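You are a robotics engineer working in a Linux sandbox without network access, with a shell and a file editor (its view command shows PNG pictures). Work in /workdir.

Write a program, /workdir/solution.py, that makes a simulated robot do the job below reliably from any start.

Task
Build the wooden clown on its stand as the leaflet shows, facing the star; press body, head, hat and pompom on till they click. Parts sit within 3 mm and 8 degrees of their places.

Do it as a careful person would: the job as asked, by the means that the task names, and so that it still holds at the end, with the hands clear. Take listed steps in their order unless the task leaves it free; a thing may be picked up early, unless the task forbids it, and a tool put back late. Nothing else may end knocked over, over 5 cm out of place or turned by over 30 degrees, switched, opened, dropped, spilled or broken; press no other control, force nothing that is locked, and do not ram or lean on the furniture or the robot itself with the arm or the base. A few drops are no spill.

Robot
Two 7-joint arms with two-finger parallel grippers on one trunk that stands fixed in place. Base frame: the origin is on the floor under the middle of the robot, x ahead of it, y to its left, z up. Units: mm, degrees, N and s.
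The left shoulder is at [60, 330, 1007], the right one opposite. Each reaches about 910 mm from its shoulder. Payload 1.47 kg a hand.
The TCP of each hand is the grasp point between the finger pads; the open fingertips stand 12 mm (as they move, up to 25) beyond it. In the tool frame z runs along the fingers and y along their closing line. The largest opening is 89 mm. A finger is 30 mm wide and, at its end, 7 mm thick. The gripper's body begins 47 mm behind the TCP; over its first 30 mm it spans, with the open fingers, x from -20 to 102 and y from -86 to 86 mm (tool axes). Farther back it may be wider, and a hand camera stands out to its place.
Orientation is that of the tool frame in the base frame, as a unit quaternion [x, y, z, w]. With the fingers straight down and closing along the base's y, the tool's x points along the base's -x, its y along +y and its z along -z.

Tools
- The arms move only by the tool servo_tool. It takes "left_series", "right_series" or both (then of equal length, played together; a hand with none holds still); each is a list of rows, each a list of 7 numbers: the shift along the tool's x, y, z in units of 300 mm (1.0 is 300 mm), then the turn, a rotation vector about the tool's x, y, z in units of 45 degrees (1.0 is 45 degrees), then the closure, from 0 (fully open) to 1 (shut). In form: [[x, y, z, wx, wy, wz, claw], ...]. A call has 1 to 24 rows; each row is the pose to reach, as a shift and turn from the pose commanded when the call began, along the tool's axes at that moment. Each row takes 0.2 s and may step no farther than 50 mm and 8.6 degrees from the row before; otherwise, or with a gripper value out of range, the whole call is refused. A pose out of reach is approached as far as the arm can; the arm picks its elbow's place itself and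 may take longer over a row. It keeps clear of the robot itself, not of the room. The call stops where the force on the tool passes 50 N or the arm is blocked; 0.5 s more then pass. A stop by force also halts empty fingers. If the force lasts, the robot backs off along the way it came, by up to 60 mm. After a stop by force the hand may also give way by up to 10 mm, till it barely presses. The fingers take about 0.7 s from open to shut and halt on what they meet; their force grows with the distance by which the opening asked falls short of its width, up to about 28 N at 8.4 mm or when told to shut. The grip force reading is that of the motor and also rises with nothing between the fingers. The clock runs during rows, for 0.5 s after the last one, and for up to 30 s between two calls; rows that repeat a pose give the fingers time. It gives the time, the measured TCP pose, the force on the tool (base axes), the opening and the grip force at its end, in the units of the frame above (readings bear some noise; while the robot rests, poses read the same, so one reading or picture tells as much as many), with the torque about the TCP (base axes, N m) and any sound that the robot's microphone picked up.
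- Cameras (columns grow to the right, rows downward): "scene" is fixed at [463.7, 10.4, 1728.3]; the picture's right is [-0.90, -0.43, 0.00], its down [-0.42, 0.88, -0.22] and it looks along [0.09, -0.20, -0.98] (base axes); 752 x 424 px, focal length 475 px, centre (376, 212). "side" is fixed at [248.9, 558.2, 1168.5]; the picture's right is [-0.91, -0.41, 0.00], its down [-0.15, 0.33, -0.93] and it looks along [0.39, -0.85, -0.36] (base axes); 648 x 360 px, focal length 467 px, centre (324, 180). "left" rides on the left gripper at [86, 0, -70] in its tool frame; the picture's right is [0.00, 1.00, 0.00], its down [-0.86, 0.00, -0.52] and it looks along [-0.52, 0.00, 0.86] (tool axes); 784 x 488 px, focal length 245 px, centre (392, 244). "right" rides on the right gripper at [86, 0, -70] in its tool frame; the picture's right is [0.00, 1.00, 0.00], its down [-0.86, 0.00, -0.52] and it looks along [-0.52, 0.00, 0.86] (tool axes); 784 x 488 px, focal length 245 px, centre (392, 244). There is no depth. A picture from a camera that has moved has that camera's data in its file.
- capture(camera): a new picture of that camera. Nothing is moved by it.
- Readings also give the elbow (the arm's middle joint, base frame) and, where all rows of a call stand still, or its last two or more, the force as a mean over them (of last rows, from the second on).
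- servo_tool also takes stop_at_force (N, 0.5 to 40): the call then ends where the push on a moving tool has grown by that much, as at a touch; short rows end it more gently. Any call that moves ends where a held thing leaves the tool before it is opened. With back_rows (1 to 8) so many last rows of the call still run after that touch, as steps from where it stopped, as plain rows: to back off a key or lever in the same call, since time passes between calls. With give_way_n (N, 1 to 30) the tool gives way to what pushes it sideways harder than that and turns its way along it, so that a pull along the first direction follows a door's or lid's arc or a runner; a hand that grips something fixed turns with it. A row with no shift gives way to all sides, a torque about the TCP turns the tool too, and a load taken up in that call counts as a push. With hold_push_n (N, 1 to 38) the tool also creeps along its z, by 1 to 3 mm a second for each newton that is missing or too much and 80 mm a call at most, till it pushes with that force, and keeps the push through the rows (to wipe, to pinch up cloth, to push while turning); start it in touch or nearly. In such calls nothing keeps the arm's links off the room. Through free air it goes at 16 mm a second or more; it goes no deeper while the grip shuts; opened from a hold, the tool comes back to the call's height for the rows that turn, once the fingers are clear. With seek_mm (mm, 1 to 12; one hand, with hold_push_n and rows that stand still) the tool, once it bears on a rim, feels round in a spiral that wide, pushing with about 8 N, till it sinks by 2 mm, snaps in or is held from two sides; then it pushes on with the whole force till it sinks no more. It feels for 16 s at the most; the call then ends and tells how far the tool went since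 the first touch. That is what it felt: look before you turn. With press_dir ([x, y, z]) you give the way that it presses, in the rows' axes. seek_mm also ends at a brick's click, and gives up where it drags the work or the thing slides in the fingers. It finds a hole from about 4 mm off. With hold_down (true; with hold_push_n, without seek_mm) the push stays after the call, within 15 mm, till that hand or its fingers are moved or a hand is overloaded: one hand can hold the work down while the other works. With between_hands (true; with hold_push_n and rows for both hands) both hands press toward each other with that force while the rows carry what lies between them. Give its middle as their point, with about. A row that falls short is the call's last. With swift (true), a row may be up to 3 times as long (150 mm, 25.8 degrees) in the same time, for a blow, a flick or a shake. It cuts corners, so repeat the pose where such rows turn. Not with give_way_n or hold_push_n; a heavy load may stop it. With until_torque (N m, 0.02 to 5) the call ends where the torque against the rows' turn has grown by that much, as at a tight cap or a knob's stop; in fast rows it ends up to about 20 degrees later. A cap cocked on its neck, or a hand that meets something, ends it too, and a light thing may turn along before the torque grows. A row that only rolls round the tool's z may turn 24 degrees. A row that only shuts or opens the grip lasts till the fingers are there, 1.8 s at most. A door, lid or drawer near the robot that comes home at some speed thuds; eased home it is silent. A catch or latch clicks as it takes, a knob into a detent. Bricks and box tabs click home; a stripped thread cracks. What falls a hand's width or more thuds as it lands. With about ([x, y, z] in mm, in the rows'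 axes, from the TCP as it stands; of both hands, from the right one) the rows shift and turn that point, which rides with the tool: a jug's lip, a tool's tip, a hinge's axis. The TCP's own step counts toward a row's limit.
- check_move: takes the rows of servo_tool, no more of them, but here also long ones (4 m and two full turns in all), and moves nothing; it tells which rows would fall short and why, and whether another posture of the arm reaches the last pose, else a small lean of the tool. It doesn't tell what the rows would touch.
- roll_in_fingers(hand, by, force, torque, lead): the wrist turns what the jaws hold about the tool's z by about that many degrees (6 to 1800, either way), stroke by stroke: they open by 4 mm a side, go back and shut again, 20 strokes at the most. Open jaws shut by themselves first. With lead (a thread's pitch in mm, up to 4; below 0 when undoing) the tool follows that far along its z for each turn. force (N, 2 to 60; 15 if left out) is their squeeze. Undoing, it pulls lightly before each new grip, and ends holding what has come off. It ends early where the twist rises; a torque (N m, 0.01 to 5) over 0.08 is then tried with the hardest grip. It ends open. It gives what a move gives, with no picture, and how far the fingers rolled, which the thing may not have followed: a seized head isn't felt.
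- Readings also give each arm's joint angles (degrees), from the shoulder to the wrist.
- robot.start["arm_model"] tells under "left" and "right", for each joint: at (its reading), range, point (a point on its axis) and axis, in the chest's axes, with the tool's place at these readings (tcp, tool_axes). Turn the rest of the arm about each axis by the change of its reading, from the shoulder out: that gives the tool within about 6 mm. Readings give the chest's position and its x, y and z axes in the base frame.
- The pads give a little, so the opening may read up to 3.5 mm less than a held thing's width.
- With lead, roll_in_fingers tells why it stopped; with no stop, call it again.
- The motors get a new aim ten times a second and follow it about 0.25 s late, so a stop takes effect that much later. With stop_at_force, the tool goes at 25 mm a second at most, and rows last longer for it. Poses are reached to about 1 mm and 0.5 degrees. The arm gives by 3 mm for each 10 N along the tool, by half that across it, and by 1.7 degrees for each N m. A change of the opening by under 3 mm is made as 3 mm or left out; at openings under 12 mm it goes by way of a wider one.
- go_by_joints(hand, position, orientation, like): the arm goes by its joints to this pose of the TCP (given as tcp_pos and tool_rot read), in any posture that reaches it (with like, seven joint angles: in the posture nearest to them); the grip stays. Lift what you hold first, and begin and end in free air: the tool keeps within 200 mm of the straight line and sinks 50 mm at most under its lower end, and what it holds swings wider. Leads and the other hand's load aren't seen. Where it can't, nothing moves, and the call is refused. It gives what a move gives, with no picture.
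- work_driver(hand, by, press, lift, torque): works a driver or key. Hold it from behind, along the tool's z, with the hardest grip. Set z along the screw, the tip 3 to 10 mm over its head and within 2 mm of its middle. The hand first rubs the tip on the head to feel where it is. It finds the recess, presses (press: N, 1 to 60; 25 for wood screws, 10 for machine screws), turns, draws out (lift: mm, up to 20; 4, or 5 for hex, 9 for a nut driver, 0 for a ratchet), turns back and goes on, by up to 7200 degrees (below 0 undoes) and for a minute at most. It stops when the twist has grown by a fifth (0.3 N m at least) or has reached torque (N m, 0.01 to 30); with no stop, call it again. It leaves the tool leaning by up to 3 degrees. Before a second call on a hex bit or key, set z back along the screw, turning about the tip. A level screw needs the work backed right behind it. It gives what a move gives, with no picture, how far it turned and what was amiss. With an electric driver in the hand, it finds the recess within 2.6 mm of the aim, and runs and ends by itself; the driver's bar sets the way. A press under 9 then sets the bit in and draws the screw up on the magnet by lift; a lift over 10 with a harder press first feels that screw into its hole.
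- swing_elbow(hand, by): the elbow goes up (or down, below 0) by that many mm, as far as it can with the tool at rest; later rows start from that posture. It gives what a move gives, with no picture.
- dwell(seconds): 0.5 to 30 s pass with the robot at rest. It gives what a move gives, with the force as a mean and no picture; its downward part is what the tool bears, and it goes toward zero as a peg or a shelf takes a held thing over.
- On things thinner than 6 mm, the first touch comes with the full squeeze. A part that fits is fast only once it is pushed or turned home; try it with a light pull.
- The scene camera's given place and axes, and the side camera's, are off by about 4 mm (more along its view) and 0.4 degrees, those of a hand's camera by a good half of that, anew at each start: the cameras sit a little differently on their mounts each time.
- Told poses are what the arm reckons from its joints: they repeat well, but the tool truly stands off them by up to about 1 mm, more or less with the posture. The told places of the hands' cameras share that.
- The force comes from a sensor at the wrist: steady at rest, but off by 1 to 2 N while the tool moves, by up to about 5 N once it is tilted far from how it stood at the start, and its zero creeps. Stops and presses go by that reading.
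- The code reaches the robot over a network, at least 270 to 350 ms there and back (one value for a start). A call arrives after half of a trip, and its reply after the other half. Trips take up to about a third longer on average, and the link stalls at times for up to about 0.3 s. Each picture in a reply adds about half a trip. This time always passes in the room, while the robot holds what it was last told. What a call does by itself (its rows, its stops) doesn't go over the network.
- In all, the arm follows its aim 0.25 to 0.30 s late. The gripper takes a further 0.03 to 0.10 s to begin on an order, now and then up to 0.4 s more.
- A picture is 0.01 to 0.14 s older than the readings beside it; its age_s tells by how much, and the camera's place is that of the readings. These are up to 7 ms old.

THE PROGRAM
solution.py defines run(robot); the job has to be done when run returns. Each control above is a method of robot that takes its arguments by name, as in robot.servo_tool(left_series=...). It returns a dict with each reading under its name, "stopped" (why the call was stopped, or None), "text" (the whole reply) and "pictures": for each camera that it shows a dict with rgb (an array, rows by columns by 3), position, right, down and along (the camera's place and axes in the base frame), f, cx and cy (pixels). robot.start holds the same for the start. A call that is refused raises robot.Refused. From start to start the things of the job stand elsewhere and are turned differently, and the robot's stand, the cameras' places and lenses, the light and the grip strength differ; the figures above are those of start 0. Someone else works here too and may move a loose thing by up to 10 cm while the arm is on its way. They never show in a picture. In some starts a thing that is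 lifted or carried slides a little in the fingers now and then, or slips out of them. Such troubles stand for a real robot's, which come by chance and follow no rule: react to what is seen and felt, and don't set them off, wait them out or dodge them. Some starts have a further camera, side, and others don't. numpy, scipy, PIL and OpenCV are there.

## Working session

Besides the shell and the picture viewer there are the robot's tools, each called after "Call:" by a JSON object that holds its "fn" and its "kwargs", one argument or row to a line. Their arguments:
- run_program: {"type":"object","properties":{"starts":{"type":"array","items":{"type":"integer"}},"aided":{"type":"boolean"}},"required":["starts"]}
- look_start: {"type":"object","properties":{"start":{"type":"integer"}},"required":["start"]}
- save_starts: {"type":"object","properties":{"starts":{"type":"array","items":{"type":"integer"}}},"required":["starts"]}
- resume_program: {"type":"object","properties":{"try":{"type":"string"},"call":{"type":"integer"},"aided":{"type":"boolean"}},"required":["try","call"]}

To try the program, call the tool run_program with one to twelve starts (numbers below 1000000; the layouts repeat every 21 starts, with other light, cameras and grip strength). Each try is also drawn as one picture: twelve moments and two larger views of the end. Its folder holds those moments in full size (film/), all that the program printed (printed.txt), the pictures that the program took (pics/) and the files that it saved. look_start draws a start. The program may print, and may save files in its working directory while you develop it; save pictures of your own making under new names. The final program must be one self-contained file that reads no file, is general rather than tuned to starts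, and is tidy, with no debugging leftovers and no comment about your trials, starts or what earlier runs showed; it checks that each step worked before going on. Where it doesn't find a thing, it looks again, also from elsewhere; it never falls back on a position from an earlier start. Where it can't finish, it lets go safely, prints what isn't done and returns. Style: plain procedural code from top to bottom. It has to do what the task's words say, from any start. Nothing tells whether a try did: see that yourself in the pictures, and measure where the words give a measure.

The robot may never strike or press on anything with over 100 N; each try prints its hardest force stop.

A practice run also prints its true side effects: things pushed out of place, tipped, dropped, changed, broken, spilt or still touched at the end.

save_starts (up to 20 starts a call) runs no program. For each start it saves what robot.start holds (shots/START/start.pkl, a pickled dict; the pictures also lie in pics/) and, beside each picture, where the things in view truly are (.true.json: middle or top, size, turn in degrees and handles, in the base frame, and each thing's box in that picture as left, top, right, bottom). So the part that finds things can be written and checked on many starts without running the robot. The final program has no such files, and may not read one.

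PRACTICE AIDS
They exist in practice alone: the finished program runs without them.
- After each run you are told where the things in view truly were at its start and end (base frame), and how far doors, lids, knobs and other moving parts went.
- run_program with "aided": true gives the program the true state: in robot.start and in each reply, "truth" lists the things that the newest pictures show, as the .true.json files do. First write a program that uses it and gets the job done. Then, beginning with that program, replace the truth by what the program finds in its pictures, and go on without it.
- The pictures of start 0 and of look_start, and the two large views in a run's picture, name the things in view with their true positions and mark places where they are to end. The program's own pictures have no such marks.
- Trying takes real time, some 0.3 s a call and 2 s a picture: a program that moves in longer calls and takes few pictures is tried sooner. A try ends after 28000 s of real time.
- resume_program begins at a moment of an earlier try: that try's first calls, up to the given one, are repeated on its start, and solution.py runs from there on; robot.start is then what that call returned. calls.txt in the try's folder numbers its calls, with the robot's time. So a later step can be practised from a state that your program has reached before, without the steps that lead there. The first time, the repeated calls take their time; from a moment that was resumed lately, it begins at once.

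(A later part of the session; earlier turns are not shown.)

```bash
cd /workdir; cmp <(cat src/*.py) <(cat src_041/*.py) && echo src same; grep -n -B32 -A16 "SETBACK the shoe slipped" runs/045_start203/log.txt | cut -c1-250
```

```text
src same
224-[197|63] still there? stand support 0.90 of 215 moved [ 0.2 -0.8  0. ] [-0.  -0.   0.1] 
225-[201|64] hop left [566.7 -17.8 847.3] q [-17.  37.  54. 125.  19.  -6.  39.] dq [ 0. -0.  0.  0.  2. -1. -1.] None
226-[202|64] watch left no. 0 cost 4.7 range 151 slope 62 azimuth -65
227-[202|64] picture p020 left shoe mount
228-[202|64] route left by [0, np.int32(23), np.int32(3), np.int32(1)] of 48 tries 3 room 20
229-[205|64] hop left [506.3 -44.4 829.8] q [ -3.  28.  40. 126.  -3.   7.  46.] dq [ 0.  0.  0. -0.  1.  0. -1.] None
230-[206|64] hop left [479.3 -16.7 831.4] q [ 12.  18.  27. 126. -26.  21.  54.] dq [ 1. -0. -1.  0.  1. -0. -0.] None
231-[208|64] hop left [494.   24.2 797.5] q [ 35.  22.   8. 122. -61.  37.  36.] dq [-0.  0.  0. -0.  0. -0. -1.] None
232-[211|64] hop left [565.9  12.4 864.8] q [ 57.  27. -10. 118. -97.  53.  19.] dq [-1. -0.  1.  0. -0.  0. -0.] None
233-[212|64] hop left [565.9  12.4 846.8] q [ 57.  29. -10. 117. -98.  53.  21.] dq [-1. -0.  2.  0. -0.  0. -0.] None
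234-[214|64] watch left no. 0 cost 5.9 range 168 slope 87 azimuth 11
235-[214|64] picture p021 left shoe mount
236-[214|65] picture p022 right shoe mount
237-[214|65]   rival score 1.45 support 0.85 against 1.44 0.84 
238-[214|65]   rival score 1.46 support 0.84 against 1.44 0.84 
239-[214|65] hold shoe 3 support 0.84 of 262 score 1.44 shift [ 1.3 -0.4  0.2] turn [-0.1 -0.2 -0.4]    
240-[214|65]   fitted shoe 0.84/259  stand 0.92/643  spread [0.3 0.3 0.3 0.4 0.7 0.6]
241-[214|65]   line up: shift [ -0.2  -1.7 -11. ] swing 0.8
242-[216|65] glide right [668.  -67.8 844.9] err [-0.5  0.6  0. ] F [0.2 0.8 0.4] w 22.8 
243-[217|65] glide right [668.5 -68.7 845.1] err [-0.  -0.3  0.2] F [0.1 0.7 0.3] w 22.8 
244-[217|65] picture p023 left shoe mount
245-[217|65] picture p024 right shoe mount
246-[217|65]   rival score 1.40 support 0.82 against 1.41 0.83 
247-[217|65]   rival score 1.41 support 0.83 against 1.41 0.83 
248-[217|65] hold shoe 2 support 0.83 of 189 score 1.41 shift [ 0.  -0.   0.1] turn [ 0.3 -0.1 -0.4]    
249-[217|65]   fitted shoe 0.82/189  stand 0.92/395  spread [0.2 0.3 0.2 0.5 0.9 0.7]
250-[217|65]   line up: shift [-0.7  0.6 -0.2] swing 0.4
251-[220|65] glide right [668.  -67.7 843.9] err [-0.2  0.7 -1.2] F [0.1 0.4 0.2] w 22.8 
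252-[221|65] glide right [668.  -69.1 845.3] err [-0.2 -0.7  0.2] F [-0.3  0.4 -0.1] w 22.8 
253-[223|65] glide right [668.1 -67.4 834.8] err [-0.1  1.   0.7] F [0.3 0.3 0.4] w 22.8 
254-[223|65]   entered at tap 0
255-[224|65] glide right [668.4 -67.3 834.9] err [ 0.2  1.1 53.3] F [0.4 0.6 0.4] w 0.0 stopped in row 1 (right hand): the held thing left the tool; the commanded pose is now the
256:[227|65] SETBACK the shoe slipped out of the right hand
257-[230|65] hop left [535.2 297.1 977.1] q [ 23.  -5.  -5. 128. -47.  57.   5.] dq [ 6.  0. -6. -0. -0.  1.  0.] None
258-[232|65] hop left [ 420.  380. 1080.] q [ -9. -39.  -1. 139.   3.  60. -11.] dq [ 0.  0. -0. -0. -0.  0.  0.] None
259-[235|66] glide right [668.7 -68.4 859.4] err [-0.  -0.9  0.4] F [-0.1  0.5  0.1] w 0.0 
260-[235|66] route right by [0, np.int32(9), np.int32(1)] of 53 tries 6 room 20
261-[237|66] hop right [656.8 -90.4 909.5] q [ 42.  31. -11.  95. -50.  53. -78.] dq [-1. -0.  1.  0. -0.  0.  0.] None
262-[239|66] hop right [656.8 -90.4 814.5] q [ 43.  40. -12.  96. -54.  46. -69.] dq [-1. -0.  1. -0. -1.  0.  0.] None
263-[240|66] watch right no. 0 cost 3.3 range 112 slope 67 azimuth -19
264-[240|66] picture p025 right shoe mount
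265-[240|67] route right by [0, np.int32(2), np.int32(8), np.int32(1)] of 50 tries 16 room 20
266-[242|67] hop right [657.3 -89.5 832.6] q [ 42.  38. -10.  96. -54.  48. -70.] dq [-0.  0.  0. -0.  0.  0. -0.] None
267-[244|67] hop right [657.3 -89.5 909.6] q [ 41.  31.  -9.  95. -51.  53. -78.] dq [-0.  0.  0. -0. -0.  0. -0.] None
268-[246|67] hop right [600.8 -16.8 822.4] q [ 25.  33.   4. 100.   4.  38. -15.] dq [ 1.  0. -1. -0.  1.  0. -0.] None
269-[248|67] hop right [638.4 -18.7 825.3] q [  9.  35.  17. 105.  59.  22.  49.] dq [ 0. -0. -0.  0. -0. -0.  0.] None
270-[250|67] watch right no. 0 cost 3.9 range 105 slope 48 azimuth 71
271-[250|67] picture p026 right shoe mount
272-[250|67]   fitted shoe 0.10/268  stand 0.94/444  spread [0.4 0.4 0.4 1.4 1.8 2.3]
```

```bash
cd /workdir && grep -n -B32 -A30 "SETBACK the shoe slipped" runs/045_start194/log.txt | cut -c1-250
```

```text
118-[94|31]   candidate frill [781.9 -58.5 744. ] tilt 0 score 1.46 support 0.91
119-[94|31]   candidate frill [781.9 -58.5 744. ] tilt 0 score 1.39 support 0.89
120-[94|31]   candidate frill [781.9 -58.5 744. ] tilt 0 score 1.46 support 0.91
121-[94|32]   candidate pompom [588.1  53.  746.7] tilt 0 score 1.60 support 0.86
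122-[94|32]   candidate pompom [588.4  52.7 746.7] tilt 0 score 1.56 support 0.86
123-[94|32]   candidate pompom [588.4  52.6 746.7] tilt 0 score 1.58 support 0.85
124-[94|32]   candidate pompom [588.4  52.6 746.7] tilt 0 score 1.57 support 0.85
125-[94|33] room 490.0 -486.0 858.0 clutter 4270 found 17 rack 1.89 stand 1.51 balloon 1.90 body 1.69 head 1.70 ruff 1.73 hair 1.97 hat 1.33 shoe 1.79 shoe 1.75 arm 1.68 arm 1.57 bead 1.30 bead 1.25 frill 1.48 frill 1.46 pompom 1.60
126-[94|40] plan shoe right total 5.4 first 1.6 grips 768 20
127-[94|40] == shoe pick right tilt 0 width 23.0
128-[126|40] glide right [ 400.  -329.9 1089.8] err [0. 0. 0.] F [ 0.1 -0.1  0. ] w 44.9 
129-[126|40] route right by [0, np.int32(60), np.int32(1)] of 89 tries 0 room 20
130-[129|40] hop right [ 460.  -283.6 1019.2] q [ -2. -22.  10. 132.  -2.  61. -30.] dq [ 0.  0. -0. -0.  0.  0.  0.] None
131-[131|40] hop right [ 556.3 -325.3  811.6] q [ 21.  19. -21. 122.  10.  41.  -5.] dq [-1. -0.  1.  0. -1. -0.  0.] None
132-[133|40] picture p013 right shoe pick
133-[133|40] still there? shoe support 0.94 of 93 moved [-0.4  0.5 -0. ] [-0.  -0.  -0.6] 
134-[134|40] glide right [ 556.6 -325.7  800.1] err [ 0.7 -0.7  0.5] F [-0.3 -0.2  0.3] w 44.9 
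135-[136|40] glide right [ 555.9 -324.5  766.2] err [-0.   0.5 -0.4] F [-0.6 -0.3  0.5] w 44.9 
136-[138|40] glide right [ 555.8 -324.6  766. ] err [-0.1 -0.1 -0.2] F [-0.2  0.1  0.4] w 22.8 
137-[138|40] gripped shoe opening 22.8 of 23.0
138-[140|40] glide right [ 555.7 -324.6  801. ] err [-0.1  0.   0. ] F [-0.3 -0.3  0.1] w 22.8 
139-[140|40] picture p014 right shoe pick
140-[140|40]   rival score 1.07 support 0.52 against 1.38 0.85 
141-[140|40]   rival score 1.40 support 0.86 against 1.38 0.85 
142-[140|40] hold shoe 1 support 0.85 of 110 score 1.38 shift [ 0.6  0.2 -0.3] turn [ 0.1 -1.3 -1.2]    
143-[140|40] == shoe mount right tilt 0 width 23.0
144-[140|41] route right by [0, np.int32(136), np.int32(133), np.int32(1)] of 208 tries 34 room 20
145-[145|41] hop right [ 637.2 -136.9  840.2] q [ 26.  35.  -9.  91.   5.  56. -78.] dq [-2. -0.  2.  0. -2. -0.  1.] None
146-[147|41] hop right [649.8 -95.3 864.3] q [  25.   38.   -4.   80.    2.   62. -133.] dq [ 0.  0. -0. -0. -0. -0.  0.] None
147-[148|41] hop right [647.4  -6.8 862. ] q [  29.   47.   -0.   66.   -0.   68. -161.] dq [-1.  0.  2. -0. -2.  0.  1.] None
148-[149|41] glide right [647.4  -7.3 861.1] err [-0.  -0.5  7.1] F [-0.4 -0.3  0.1] w 0.0 stopped in row 1 (right hand): the held thing left the tool; the commanded pose is now the
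149-[152|41] HEARD  thud, thud
150:[152|41] SETBACK the shoe slipped out of the right hand
151-[152|41] route right by [0, np.int32(3), np.int32(1)] of 52 tries 0 room 20
152-[154|41] hop right [710.2  -5.4 872.1] q [  23.   45.    3.   73.    9.   45. -144.] dq [-0. -0.  0. -0. -0.  0.  0.] None
153-[155|41] hop right [710.2  -5.4 854.1] q [  23.   46.    3.   74.    9.   43. -145.] dq [-0.  0.  0. -0. -0. -0.  0.] None
154-[156|41] watch right no. 0 cost 2.9 range 105 slope 25 azimuth -11
155-[156|41] picture p015 right shoe mount
156-[156|42] route right by [0, np.int32(8), np.int32(1)] of 51 tries 7 room 20
157-[158|42] hop right [710.8  -5.9 949.2] q [  23.   41.    3.   67.    8.   55. -142.] dq [-1. -0.  1.  0. -1. -0.  0.] None
158-[161|42] hop right [597.  -46.7 848. ] q [  5.  49.   3.  82.  61.  83. -49.] dq [-0. -0.  0.  0. -0. -0. -0.] None
159-[163|42] watch right no. 0 cost 4.8 range 105 slope 48 azimuth 121
160-[163|42] picture p016 right shoe mount
161-[163|43] route right by [0, np.int32(26), np.int32(1)] of 47 tries 7 room 20
162-[166|43] hop right [ 722.5 -180.3 1006.7] q [ 18.  35.  -2.  66. -13.  70. -28.] dq [ 0.  0. -0. -0.  0. -0. -0.] None
163-[168|43] hop right [643.6 -35.2 856. ] q [ 37.  56.  -4.  51. -18.  85. -20.] dq [-1.  0.  3. -0. -2.  1.  1.] None
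164-[169|43] watch right no. 0 cost 6.3 range 105 slope 43 azimuth -113
165-[169|43] picture p017 right shoe mount
166-[169|43] still there? stand support 0.03 of 785 moved [ 0.8  0.9 -0. ] [-0.   0.  -0.1] 
167-[169|44]   candidate clown [722.2  15.4 750.1] tilt 0 score 1.47 support 0.97
168-[169|44]   candidate clown [748.6   3.6 750.1] tilt 0 score 0.37 support 0.11
169-[169|44]   candidate clown [793.8  11.3 750.1] tilt 0 score 0.26 support 0.16
170-[169|44]   candidate clown [726.1  44.4 750.1] tilt 0 score 0.52 support 0.36
171-[169|44] found again stand as clown [722.2  15.4 750.1] score 1.47 
172-[169|46]   candidate shoe [491.4 -69.9 757.5] tilt 132 score 0.44 support 0.15
173-[169|46]   candidate shoe [507.  -50.5 758.2] tilt 43 score 0.62 support 0.33
174-[169|46]   candidate shoe [488.9 -79.4 753.6] tilt 100 score 0.47 support 0.17
175-[169|46]   candidate shoe [494.7 -55.9 758. ] tilt 114 score 0.42 support 0.15
176-[169|46]   candidate shoe [495.  -54.3 759.7] tilt 105 score 0.40 support 0.16
177-[169|46]   candidate shoe [493.6 -73.3 751.6] tilt 135 score 0.50 support 0.25
178-[169|46]   candidate shoe [498.8 -74.2 755.1] tilt 70 score 0.52 support 0.27
179-[169|46]   candidate shoe [492.6 -52.6 760.7] tilt 79 score 0.44 support 0.17
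180-[169|46]   candidate shoe [505.4 -50.  761. ] tilt 117 score 0.48 support 0.23
```

```bash
cd /workdir && sed -n 272,345p runs/045_start203/log.txt | grep -v "hop \|route\|candidate" | cut -c1-220; grep -n "SEAT\|SETBACK" runs/045_start203/log.txt | cut -c1-160; awk '$2>214 && $2<231' runs/045_start203/calls.txt;  awk '$2>136 && $2<155' runs/045_start194/calls.txt; sed -n 180,260p runs/045_start194/log.txt | grep -v "hop \|route\|candidate" | cut -c1-200 | head -30
cat > /tmp/s.py <<'E'
from PIL import Image, ImageDraw
fs=['045_start203/p023','045_start203/p024','045_start203/p025','045_start203/p026','045_start194/p014','045_start194/p017']
W=Image.new('RGB',(784*2,488*3))
for i,f in enumerate(fs):
    im=Image.open('runs/'+f+'.png').convert('RGB'); ImageDraw.Draw(im).text((5,5),f,fill=(255,0,255))
    W.paste(im,((i%2)*784,(i//2)*488))
W.save('/tmp/a.png')
E
./py /tmp/s.py
```

```text
[250|67]   fitted shoe 0.10/268  stand 0.94/444  spread [0.4 0.4 0.4 1.4 1.8 2.3]
[250|67]   hanging support 0.16 against 0.10 
[250|67] SEAT shoe side 2.8 height 0.1 tilt 0.4 spin 11.9 is off its peg TRUE 
[258|67] watch right no. 0 cost 3.5 range 105 slope 25 azimuth -20
[258|67] picture p027 right shoe mount
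[263|68] watch right no. 0 cost 4.3 range 105 slope 46 azimuth 110
[263|68] picture p028 right shoe mount
[268|68] watch right no. 0 cost 6.4 range 114 slope 33 azimuth -140
[268|68] picture p029 right shoe mount
[268|68] still there? stand support 0.94 of 762 moved [-0.1  0.3  0. ] [ 0.  -0.   0.3] 
[276|72] picture p030 right shoe mount
[281|72] picture p031 right shoe mount
[286|72] picture p032 right shoe mount
[290|72] picture p033 right shoe mount
[294|72] picture p034 right shoe mount
[300|73] picture p035 right shoe mount
[309|73] picture p036 left shoe mount
[314|73] picture p037 left shoe mount
[319|73] picture p038 left shoe mount
[324|73] picture p039 left shoe mount
[330|73] picture p040 left shoe mount
[334|73] picture p041 left shoe mount
[339|74] still there? stand support 0.96 of 2384 moved [ 0.2  0.2 -0.2] [0. 0. 0.] 
256:[227|65] SETBACK the shoe slipped out of the right hand
274:[250|67] SEAT shoe side 2.8 height 0.1 tilt 0.4 spin 11.9 is off its peg TRUE 
395:[363|87] SETBACK the shoe is nowhere to be seen
410:[388|88] SEAT shoe side 0.3 height -0.5 tilt 0.6 spin 0.9 is off its peg TRUE 
565:[535|116] SETBACK the shoe is nowhere to be seen
580:[560|117] SEAT shoe side 0.2 height -0.2 tilt 0.4 spin 1.8 is off its peg TRUE 
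704:[675|139] SETBACK the shoe is nowhere to be seen
778:[758|145] SEAT shoe side 0.4 height 0.0 tilt 0.7 spin 0.9 None TRUE 
856:[834|155] SEAT frill side 0.5 height -0.4 tilt 0.2 spin 0.0 None TRUE 
954:[922|166] SEAT frill side 0.2 height -1.8 tilt 0.3 spin 0.0 None TRUE 
1036:[999|177] SEAT bead side 0.4 height -2.7 tilt 0.9 spin 0.0 None TRUE 
1113:[1069|186] SEAT bead side 0.8 height -0.5 tilt 0.7 spin 0.0 None TRUE 
1138:[1102|188] SEAT shoe side 0.5 height -1.1 tilt 0.1 spin 0.6 is off its peg TRUE 
1140:[1102|188] SEAT shoe side 0.2 height 0.2 tilt 0.9 spin 0.6 None TRUE 
1156:[1123|190] SEAT shoe side 0.6 height 0.4 tilt 0.1 spin 0.2 is off its peg TRUE 
1172:[1143|192] SEAT shoe side 0.9 height -0.2 tilt 0.0 spin 1.8 is off its peg TRUE 
1174:[1143|192] SEAT shoe side 0.5 height 0.4 tilt 1.5 spin -0.3 None TRUE 
117 214.5 s capture
118 216.3 s servo_tool
119 217.4 s servo_tool
120 217.7 s capture
121 218.2 s capture
122 219.8 s servo_tool
123 220.8 s servo_tool
124 223.3 s servo_tool
125 224.1 s servo_tool
126 226.9 s dwell
127 229.9 s go_by_joints
73 136.4 s servo_tool
74 138.2 s servo_tool
75 140.5 s servo_tool
76 140.8 s capture
77 144.6 s go_by_joints
78 146.7 s go_by_joints
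79 148.3 s go_by_joints
80 148.9 s servo_tool
81 151.8 s dwell
82 153.6 s go_by_joints
83 154.7 s go_by_joints
[178|46] picture p018 right shoe mount
[183|46] picture p019 right shoe mount
[187|46] picture p020 right shoe mount
[191|46] picture p021 right shoe mount
[195|46] picture p022 right shoe mount
[201|46] picture p023 right shoe mount
[211|46] picture p024 left shoe mount
[215|46] picture p025 left shoe mount
[220|47] picture p026 left shoe mount
[225|47] picture p027 left shoe mount
[231|47] picture p028 left shoe mount
[236|47] picture p029 left shoe mount
[240|47] still there? stand support 0.98 of 2166 moved [1.  0.  0.2] [ 0.  -0.  -0.2] 
[251|53] watch right no. 0 cost 4.0 range 105 slope 65 azimuth -37
[251|54] picture p030 right shoe mount
[259|54] watch right no. 0 cost 4.6 range 137 slope 59 azimuth 50
[259|54] picture p031 right shoe mount
[263|54] watch right no. 0 cost 7.4 range 129 slope 13 azimuth 123
[263|55] picture p032 right shoe mount
[263|56]   settle shoe tilt 175 support 0.92 score 1.24 -> ['-1 0.75 1.02', '1 0.94 1.08']
[263|56]   settle shoe tilt 175 support 0.93 score 1.25 -> ['-1 0.75 1.02', '1 0.94 1.09']
[263|57]   settle shoe tilt 175 support 0.92 score 1.24 -> ['-1 0.75 1.02', '1 0.94 1.09']
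[263|57]   settle shoe tilt 1 support 0.95 score 1.18 -> ['1 0.94 1.09', '-1 0.75 1.02']
[263|58]   settle shoe tilt 1 support 0.95 score 1.17 -> ['1 0.94 1.09', '-1 0.75 1.02']
[263|58]   settle shoe tilt 0 support 0.95 score 1.66 -> ['1 0.94 1.66', '-1 0.75 1.55']
[263|58] inspected shoe score 1.66 
[263|58] found again shoe [ 797.3 -199.7  745.9] score 1.66 
[263|59] SETBACK no hand gets at the shoe
[263|60] SETBACK no hand gets at the shoe
```

View /tmp/a.png

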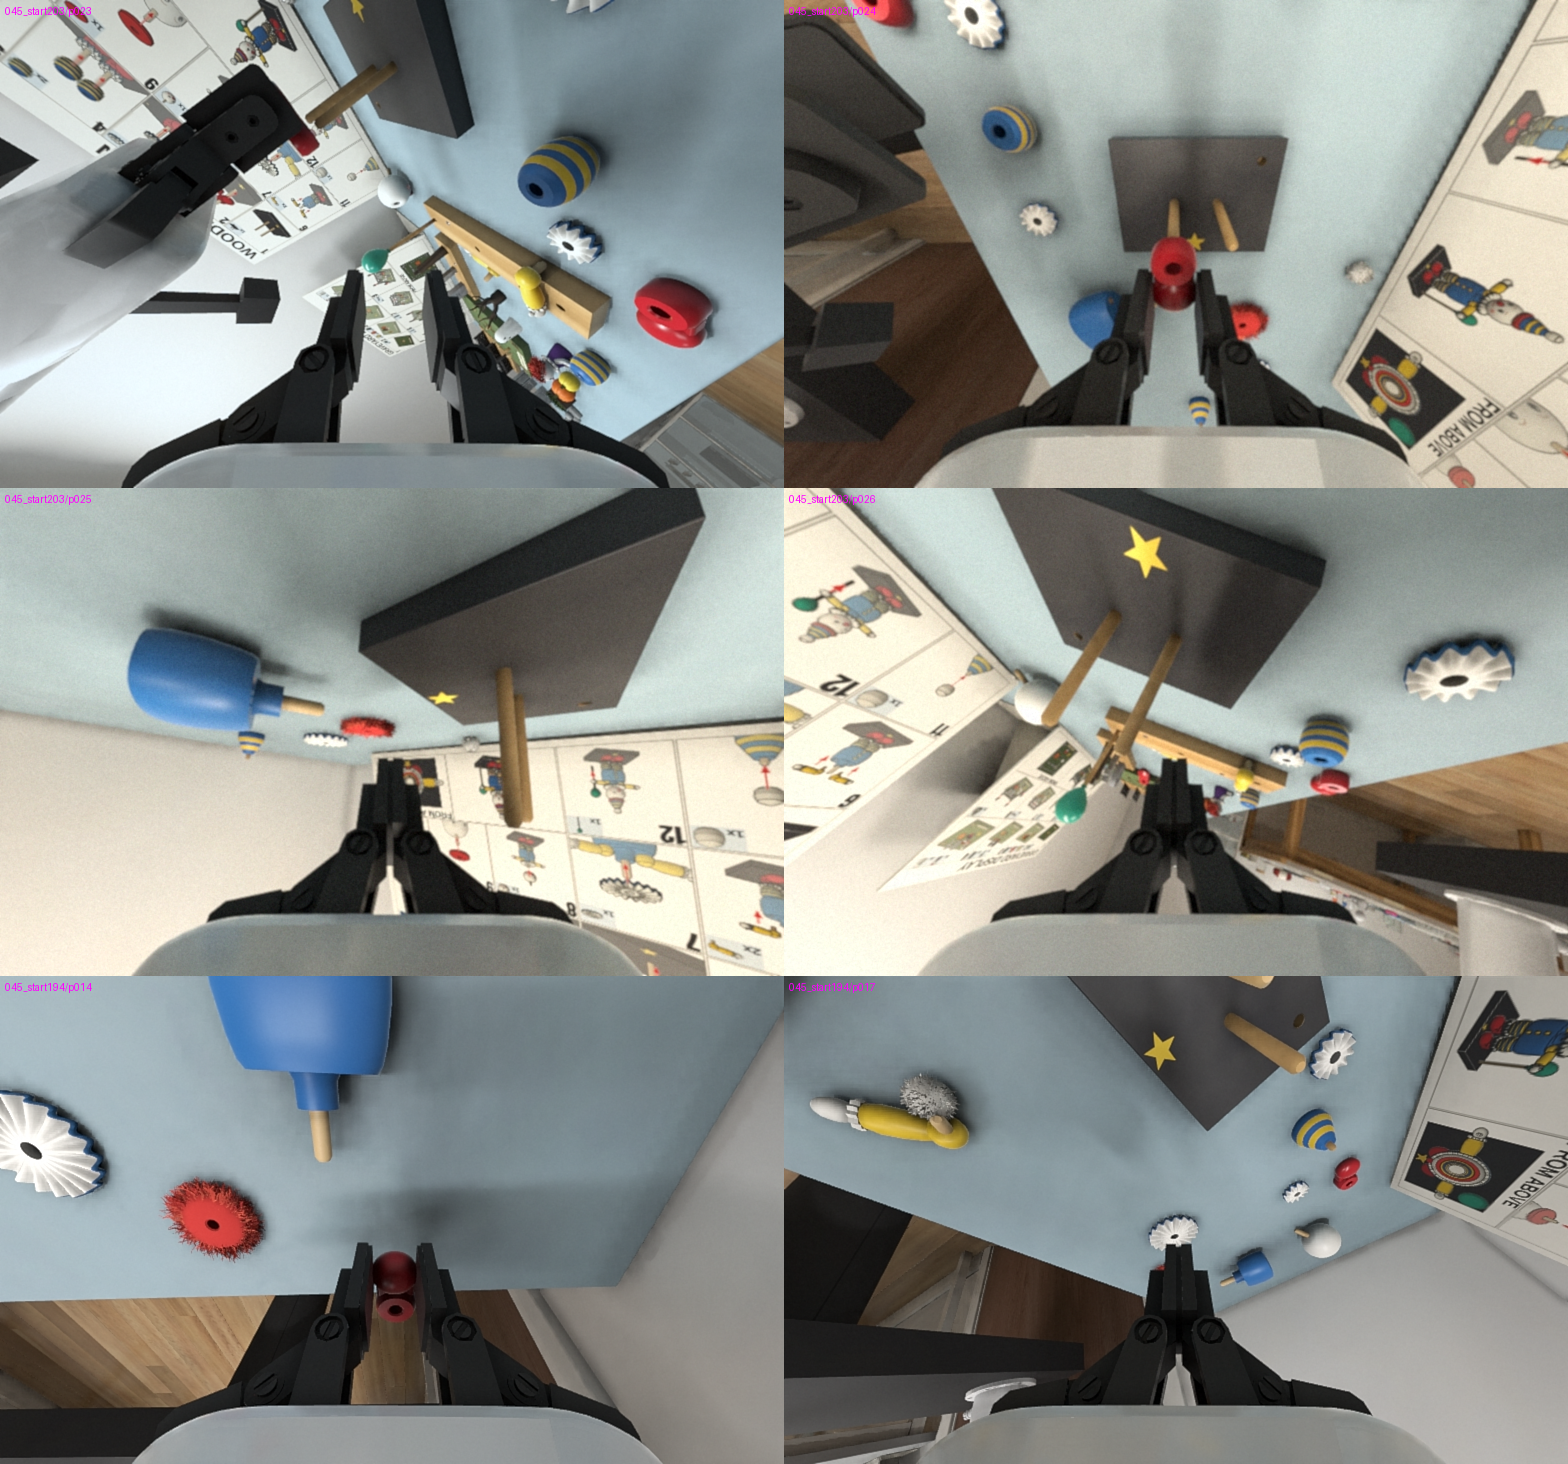

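```bash
cd /workdir && cat > x5.tpl <<'E'
import numpy as np
from scipy.spatial.transform import Rotation
SHORT = SHORT_VALUE
def shoes(robot):
    out = []
    for cam in ('scene', 'right'):
        out += [tuple(t['centre']) + (t['tilt'],) for t in robot.capture(camera=cam).get('truth', []) if t['name'] == 'clown shoe']
    return sorted(set(out))
def run(robot):
    s = robot.start
    R = Rotation.from_quat(s['right_tool_rot']).as_matrix()
    w = s['right_width']
    claw = 1.0 if SHORT is None else 1 - (w - SHORT) / 88.9
    print('start', s['time'], w, s['right_grasp_force'], s['right_tcp_pos'], R[:, 2].round(2))
    step = np.array([0, 0, -STEP]) @ R / 300
    r = robot.servo_tool(right_series=[[0, 0, 0, 0, 0, 0, claw]] * 4) if SHORT is not None else s
    print('regrip', r['time'], r['right_width'], r['right_grasp_force'], r['stopped'])
    r = robot.servo_tool(right_series=[[*(step * (i + 1)), 0, 0, 0, claw] for i in range(ROWS)], **OPTIONS)
    print('moved', r['time'], r['right_width'], r['right_grasp_force'], r['right_tcp_pos'], r['stopped'])
    print(shoes(robot))
    r = robot.dwell(seconds=2)
    print('after', r['right_width'], r['right_grasp_force'], [l for l in r['text'].split('\n') if 'heard' in l], shoes(robot))
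E
mk(){ sed "s/SHORT_VALUE/$1/; s/STEP/$2/; s/ROWS/$3/; s/OPTIONS/$4/" x5.tpl > solution.py; }; mk None 4 13 "dict(stop_at_force=6)"; declare -f mk > mk.sh
```

```text
(no output)
```

Call:
{"fn": "resume_program", "kwargs": {
  "try": "045_start203",
  "call": 124,
  "aided": true
}}

```text
start 203: the program ran to its end; ended at 229 s after 6 calls; force stops 0; side effects: none; picture: runs/046_start203/film.png
truly, at the start (base frame, mm): doll stand middle [683.0, -47.0, 777.0], turned -1.0 degrees; clown shoe middle [800.0, -13.0, 747.0], turned 53.0 degrees; ankle frill middle [566.0, 57.0, 744.0], turned 85.0 degrees; striped leg bead middle [542.0, 210.0, 752.0], turned -62.0 degrees; clown arm middle [582.0, 113.0, 757.0], turned 100.0 degrees; clown shoe middle [520.0, 74.0, 747.0], turned -171.0 degrees; ankle frill middle [562.0, -62.0, 744.0], turned -31.0 degrees; striped leg bead middle [569.0, 3.0, 752.0], turned 166.0 degrees; clown arm middle [663.0, 160.0, 752.0], turned -10.0 degrees; neck ruff middle [750.0, -272.0, 744.0], turned 125.0 degrees; yarn hair ring middle [733.0, -183.0, 744.0], turned 23.0 degrees; wooden balloon middle [725.0, 117.0, 801.0], turned -90.0 degrees; clown body middle [615.0, -153.0, 759.0], turned 114.0 degrees; clown head middle [812.0, 101.0, 756.0], turned 47.0 degrees; clown hat middle [692.0, -346.0, 756.0], turned 130.0 degrees; pompom middle [826.0, -118.0, 748.0], turned 77.0 degrees
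truly, at the end (base frame, mm): doll stand middle [681.0, -44.0, 777.0], turned -3.0 degrees; clown shoe middle [709.0, 362.0, 753.0], turned -167.0 degrees; ankle frill middle [566.0, 57.0, 744.0], turned 85.0 degrees; striped leg bead middle [542.0, 210.0, 752.0], turned -62.0 degrees; clown arm middle [582.0, 113.0, 757.0], turned 100.0 degrees; clown shoe middle [520.0, 74.0, 747.0], turned -171.0 degrees; ankle frill middle [562.0, -62.0, 744.0], turned -31.0 degrees; striped leg bead middle [569.0, 3.0, 752.0], turned 166.0 degrees; clown arm middle [663.0, 160.0, 752.0], turned -10.0 degrees; neck ruff middle [750.0, -272.0, 744.0], turned 125.0 degrees; yarn hair ring middle [733.0, -183.0, 744.0], turned 23.0 degrees; wooden balloon middle [725.0, 117.0, 801.0], turned -90.0 degrees; clown body middle [615.0, -153.0, 759.0], turned 114.0 degrees; clown head middle [812.0, 101.0, 756.0], turned 47.0 degrees; clown hat middle [692.0, -346.0, 756.0], turned 130.0 degrees; pompom middle [826.0, -118.0, 748.0], turned 77.0 degrees
start 223.3 22.8 0.2 [668.0, -67.7, 834.7] [ 0. -0. -1.]
regrip 223.3 22.8 0.2 None
moved 224.1 0.0 22.5 [668.3, -67.6, 834.8] stopped in row 1 (right hand): the held thing left the tool; the commanded pose is now the measured one
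[(520.0, 74.0, 747.0, 0), (709.0, 362.0, 753.0, 148)]
after 0.0 22.9 [] [(520.0, 74.0, 747.0, 0), (709.0, 362.0, 753.0, 148)]
```

```bash
cd /workdir && cat > solution.py <<'E'
import numpy as np
def run(robot):
    s = robot.start
    print('start', s['time'], s['right_width'], s['right_grasp_force'], s['right_tcp_pos'])
    print(s['text'][:1500])
    for i in range(8):
        r = robot.dwell(seconds=0.5)
        print(r['time'], r['right_width'], r['right_grasp_force'], r['right_force'], r['stopped'])
    shot = robot.capture(camera='right'); robot.capture(camera='left')
    print([(t['centre'], t['tilt']) for t in shot['truth'] if t['name'] == 'clown shoe'])
E
```

```text
(no output)
```

Call:
{"fn": "resume_program", "kwargs": {
  "try": "045_start203",
  "call": 124,
  "aided": true
}}

```text
start 203: the program ran to its end; ended at 235 s after 10 calls; force stops 0; side effects: clown shoe is still touched; picture: runs/047_start203/film.png
truly, at the start (base frame, mm): doll stand middle [683.0, -47.0, 777.0], turned -1.0 degrees; clown shoe middle [800.0, -13.0, 747.0], turned 53.0 degrees; ankle frill middle [566.0, 57.0, 744.0], turned 85.0 degrees; striped leg bead middle [542.0, 210.0, 752.0], turned -62.0 degrees; clown arm middle [582.0, 113.0, 757.0], turned 100.0 degrees; clown shoe middle [520.0, 74.0, 747.0], turned -171.0 degrees; ankle frill middle [562.0, -62.0, 744.0], turned -31.0 degrees; striped leg bead middle [569.0, 3.0, 752.0], turned 166.0 degrees; clown arm middle [663.0, 160.0, 752.0], turned -10.0 degrees; neck ruff middle [750.0, -272.0, 744.0], turned 125.0 degrees; yarn hair ring middle [733.0, -183.0, 744.0], turned 23.0 degrees; wooden balloon middle [725.0, 117.0, 801.0], turned -90.0 degrees; clown body middle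 [615.0, -153.0, 759.0], turned 114.0 degrees; clown head middle [812.0, 101.0, 756.0], turned 47.0 degrees; clown hat middle [692.0, -346.0, 756.0], turned 130.0 degrees; pompom middle [826.0, -118.0, 748.0], turned 77.0 degrees
truly, at the end (base frame, mm): doll stand middle [683.0, -47.0, 777.0], turned -1.0 degrees; clown shoe middle [668.0, -56.0, 815.0], turned -1.0 degrees; ankle frill middle [566.0, 57.0, 744.0], turned 85.0 degrees; striped leg bead middle [542.0, 210.0, 752.0], turned -62.0 degrees; clown arm middle [582.0, 113.0, 757.0], turned 100.0 degrees; clown shoe middle [520.0, 74.0, 747.0], turned -171.0 degrees; ankle frill middle [562.0, -62.0, 744.0], turned -31.0 degrees; striped leg bead middle [569.0, 3.0, 752.0], turned 166.0 degrees; clown arm middle [663.0, 160.0, 752.0], turned -10.0 degrees; neck ruff middle [750.0, -272.0, 744.0], turned 125.0 degrees; yarn hair ring middle [733.0, -183.0, 744.0], turned 23.0 degrees; wooden balloon middle [725.0, 117.0, 801.0], turned -90.0 degrees; clown body middle [615.0, -153.0, 759.0], turned 114.0 degrees; clown head middle [812.0, 101.0, 756.0], turned 47.0 degrees; clown hat middle [692.0, -346.0, 756.0], turned 130.0 degrees; pompom middle [826.0, -118.0, 748.0], turned 77.0 degrees
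start 223.3 22.8 27.4 [668.0, -67.7, 834.6]
time: 223.3
left_tcp_pos: [565.7, 13.0, 847.0]
left_tool_rot: [-0.483, 0.672, -0.198, 0.525]
left_force: [0.0, -0.3, 0.1]
left_moment: [0.06, 0.03, 0.07]
left_width: 28.7
left_grasp_force: 0.1
left_joint angles: [55.6, 29.1, -8.5, 117.5, -97.8, 53.9, 21.0]
left_elbow: [172.8, 178.9, 1237.9]
right_tcp_pos: [668.0, -67.7, 834.6]
right_tool_rot: [0.719, 0.695, 0.001, 0.001]
right_force: [0.3, 0.3, 0.4]
right_moment: [-0.05, 0.04, 0.0]
right_width: 22.8
right_grasp_force: 27.4
right_joint angles: [22.6, 45.9, 1.1, 71.9, -0.9, 62.1, -64.3]
right_elbow: [287.9, -234.2, 1173.0]
right joints allow a turn about the tool's z of: [260.0, -120.0]
chest position: [0.0, 0.1, 1007.0]
chest axes: [[1.0, 0.0, 0.0], [0.0, 1.0, 0.0], [0.0, 0.0, 1.0]]
224.7 22.8 27.7 [0.1, 0.3, 0.2] None
226.1 22.8 28.1 [0.1, 0.2, 0.3] None
227.4 22.8 27.8 [0.2, 0.3, 0.3] None
228.7 22.8 28.0 [0.2, 0.2, 0.2] None
230.0 22.8 28.0 [0.2, 0.4, 0.1] None
231.3 22.8 28.3 [0.2, 0.3, 0.2] None
232.7 22.8 27.9 [0.1, 0.2, 0.1] None
234.0 22.8 28.1 [0.2, 0.3, 0.1] None
[([668.0, -56.0, 815.0], 1), ([520.0, 74.0, 747.0], 0)]
```

Call:
{"fn": "resume_program", "kwargs": {
  "try": "045_start203",
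  "call": 123,
  "aided": true
}}

```text
start 203: the program ran to its end; ended at 233 s after 10 calls; force stops 0; side effects: clown shoe is still touched; picture: runs/048_start203/film.png
truly, at the start (base frame, mm): doll stand middle [683.0, -47.0, 777.0], turned -1.0 degrees; clown shoe middle [800.0, -13.0, 747.0], turned 53.0 degrees; ankle frill middle [566.0, 57.0, 744.0], turned 85.0 degrees; striped leg bead middle [542.0, 210.0, 752.0], turned -62.0 degrees; clown arm middle [582.0, 113.0, 757.0], turned 100.0 degrees; clown shoe middle [520.0, 74.0, 747.0], turned -171.0 degrees; ankle frill middle [562.0, -62.0, 744.0], turned -31.0 degrees; striped leg bead middle [569.0, 3.0, 752.0], turned 166.0 degrees; clown arm middle [663.0, 160.0, 752.0], turned -10.0 degrees; neck ruff middle [750.0, -272.0, 744.0], turned 125.0 degrees; yarn hair ring middle [733.0, -183.0, 744.0], turned 23.0 degrees; wooden balloon middle [725.0, 117.0, 801.0], turned -90.0 degrees; clown body middle [615.0, -153.0, 759.0], turned 114.0 degrees; clown head middle [812.0, 101.0, 756.0], turned 47.0 degrees; clown hat middle [692.0, -346.0, 756.0], turned 130.0 degrees; pompom middle [826.0, -118.0, 748.0], turned 77.0 degrees
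truly, at the end (base frame, mm): doll stand middle [683.0, -47.0, 777.0], turned -1.0 degrees; clown shoe middle [669.0, -57.0, 825.0], turned -1.0 degrees; ankle frill middle [566.0, 57.0, 744.0], turned 85.0 degrees; striped leg bead middle [542.0, 210.0, 752.0], turned -62.0 degrees; clown arm middle [582.0, 113.0, 757.0], turned 100.0 degrees; clown shoe middle [520.0, 74.0, 747.0], turned -171.0 degrees; ankle frill middle [562.0, -62.0, 744.0], turned -31.0 degrees; striped leg bead middle [569.0, 3.0, 752.0], turned 166.0 degrees; clown arm middle [663.0, 160.0, 752.0], turned -10.0 degrees; neck ruff middle [750.0, -272.0, 744.0], turned 125.0 degrees; yarn hair ring middle [733.0, -183.0, 744.0], turned 23.0 degrees; wooden balloon middle [725.0, 117.0, 801.0], turned -90.0 degrees; clown body middle [615.0, -153.0, 759.0], turned 114.0 degrees; clown head middle [812.0, 101.0, 756.0], turned 47.0 degrees; clown hat middle [692.0, -346.0, 756.0], turned 130.0 degrees; pompom middle [826.0, -118.0, 748.0], turned 77.0 degrees
start 220.8 22.8 27.4 [667.9, -69.2, 845.2]
time: 220.8
left_tcp_pos: [565.7, 13.1, 847.0]
left_tool_rot: [-0.483, 0.672, -0.198, 0.525]
left_force: [0.1, -0.2, 0.0]
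left_moment: [0.05, 0.03, 0.05]
left_width: 28.7
left_grasp_force: 0.1
left_joint angles: [55.6, 29.1, -8.5, 117.5, -97.8, 53.9, 21.0]
left_elbow: [172.8, 178.9, 1237.9]
right_tcp_pos: [667.9, -69.2, 845.2]
right_tool_rot: [0.721, 0.693, 0.0, 0.0]
right_force: [-0.3, 0.4, -0.1]
right_moment: [-0.06, -0.02, 0.01]
right_width: 22.8
right_grasp_force: 27.4
right_joint angles: [22.6, 45.2, 0.9, 71.5, -0.8, 63.3, -64.0]
right_elbow: [285.9, -235.2, 1176.0]
right joints allow a turn about the tool's z of: [260.0, -120.0]
chest position: [0.0, 0.1, 1007.0]
chest axes: [[1.0, 0.0, 0.0], [0.0, 1.0, 0.0], [0.0, 0.0, 1.0]]
222.2 22.8 27.7 [0.1, 0.5, 0.2] None
223.5 22.8 28.1 [0.1, 0.6, 0.0] None
224.8 22.8 27.8 [0.2, 0.5, 0.0] None
226.1 22.8 28.0 [0.1, 0.4, 0.0] None
227.4 22.8 28.0 [0.1, 0.6, 0.3] None
228.8 22.8 28.3 [0.1, 0.5, 0.2] None
230.1 22.8 27.9 [-0.1, 0.5, 0.2] None
231.4 22.8 28.1 [0.1, 0.4, 0.1] None
[([669.0, -57.0, 825.0], 0), ([520.0, 74.0, 747.0], 0)]
```

```bash
cd /workdir && cat > solution.py <<'E'
def run(robot):
    s = robot.start
    print('start', s['time'], s['right_width'], s['right_grasp_force'], s['right_tcp_pos'], s['stopped'])
    for cam in ('right', 'scene', 'right', 'scene', 'right', 'scene'):
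        shot = robot.capture(camera=cam)
        print(cam, [(t['centre'], t['tilt']) for t in shot['truth'] if t['name'] == 'clown shoe' and t['centre'][0] < 790], {k: v for k, v in shot.items() if k not in ('pictures', 'truth', 'text')})
    r = robot.dwell(seconds=0.5)
    print(r['time'], r['right_width'], r['right_grasp_force'], r['stopped'])
E
```

```text
(no output)
```

Call:
{"fn": "resume_program", "kwargs": {
  "try": "045_start194",
  "call": 79,
  "aided": true
}}

```text
start 194: the program ran to its end; ended at 153 s after 7 calls; force stops 0; side effects: clown shoe on the floor; picture: runs/049_start194/film.png
truly, at the start (base frame, mm): doll stand middle [669.0, -18.0, 777.0], turned -80.0 degrees; clown shoe middle [545.0, -324.0, 747.0], turned 89.0 degrees; ankle frill middle [781.0, -59.0, 744.0], turned -60.0 degrees; striped leg bead middle [673.0, 180.0, 752.0], turned -120.0 degrees; clown arm middle [569.0, 57.0, 750.0], turned 125.0 degrees; clown shoe middle [797.0, -199.0, 747.0], turned 175.0 degrees; ankle frill middle [743.0, -185.0, 744.0], turned 81.0 degrees; striped leg bead middle [576.0, 176.0, 752.0], turned 77.0 degrees; clown arm middle [774.0, 105.0, 745.0], turned 171.0 degrees; neck ruff middle [613.0, -143.0, 744.0], turned 21.0 degrees; yarn hair ring middle [566.0, -216.0, 744.0], turned -176.0 degrees; wooden balloon middle [725.0, 117.0, 801.0], turned -90.0 degrees; clown body middle [643.0, -296.0, 759.0], turned -94.0 degrees; clown head middle [750.0, -292.0, 756.0], turned -152.0 degrees; clown hat middle [765.0, -110.0, 756.0], turned -74.0 degrees; pompom middle [588.0, 53.0, 748.0], turned 108.0 degrees
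truly, at the end (base frame, mm): doll stand middle [722.0, 16.0, 777.0], turned -79.0 degrees; clown shoe middle [264.0, 293.0, 6.0], turned 120.0 degrees; ankle frill middle [781.0, -59.0, 744.0], turned -60.0 degrees; striped leg bead middle [673.0, 180.0, 752.0], turned -120.0 degrees; clown arm middle [569.0, 57.0, 750.0], turned 125.0 degrees; clown shoe middle [797.0, -199.0, 747.0], turned 175.0 degrees; ankle frill middle [743.0, -185.0, 744.0], turned 81.0 degrees; striped leg bead middle [576.0, 176.0, 752.0], turned 77.0 degrees; clown arm middle [774.0, 105.0, 745.0], turned 171.0 degrees; neck ruff middle [613.0, -143.0, 744.0], turned 21.0 degrees; yarn hair ring middle [566.0, -216.0, 744.0], turned -176.0 degrees; wooden balloon middle [725.0, 117.0, 801.0], turned -90.0 degrees; clown body middle [643.0, -296.0, 759.0], turned -94.0 degrees; clown head middle [750.0, -292.0, 756.0], turned -152.0 degrees; clown hat middle [765.0, -110.0, 756.0], turned -74.0 degrees; pompom middle [588.0, 53.0, 748.0], turned 108.0 degrees
start 148.3 18.0 1.6 [647.3, -7.4, 861.2] None
right [([509.0, 1.0, 759.0], 57)] {'stopped': None, 'taken': ''}
scene [([360.0, -2.0, 30.0], 109)] {'stopped': None, 'taken': ''}
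right [([319.0, 132.0, 24.0], 70)] {'stopped': None, 'taken': ''}
scene [([268.0, 282.0, 16.0], 144)] {'stopped': None, 'taken': ''}
right [([264.0, 293.0, 6.0], 179)] {'stopped': None, 'taken': ''}
scene [([264.0, 293.0, 6.0], 179)] {'stopped': None, 'taken': ''}
152.4 0.0 19.0 None
```

```bash
cd /workdir && cp final_042.py solution.py && ls && wc -l solution.py src/*.py && df -h . | tail -1
```

```text
__pycache__
ba_dev.py
bal.py
bench.py
build.py
calfit.py
crop.py
crops.py
dev.py
drops.py
e.py
e1.py
e2.py
e3.py
e4.py
e5.py
ed.py
feet.py
final_037.py
final_042.py
gaps.py
geo.py
groups.py
hard.py
kin.py
lean.py
lg
lib0.py
lib1.py
mk.sh
mkexp.py
mkroom.py
mont.py
pics
pom.py
pom2.py
pom3.py
py
raw.py
risk.py
rooms
runs
seats.py
shapefit.py
shapes.tpl
shapevals.pkl
shots
show_truth.py
solution.py
src
src_014
src_015
src_016
src_017
src_018
src_019
src_020
src_024
src_025_before
src_029
src_030
src_032
src_034
src_035
src_036
src_041
start0
t1.py
t_sw.py
tp.py
unused.py
v.py
when.py
x1.py
x2.py
x3.py
x4.py
x5.tpl
x_collect.py
x_survey.py
  3016 solution.py
   113 src/a_head.py
    28 src/a_log.py
    66 src/b_shapes.py
    44 src/b_shapes2.py
    92 src/b_shapes3.py
   298 src/c_vision.py
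   290 src/c_vision2.py
   482 src/d_arms.py
   199 src/e_survey.py
   470 src/f_plan.py
   817 src/g_hands.py
   180 src/h_job.py
  6095 total
/dev/vda        252G  9.5G   72G  12% /
```

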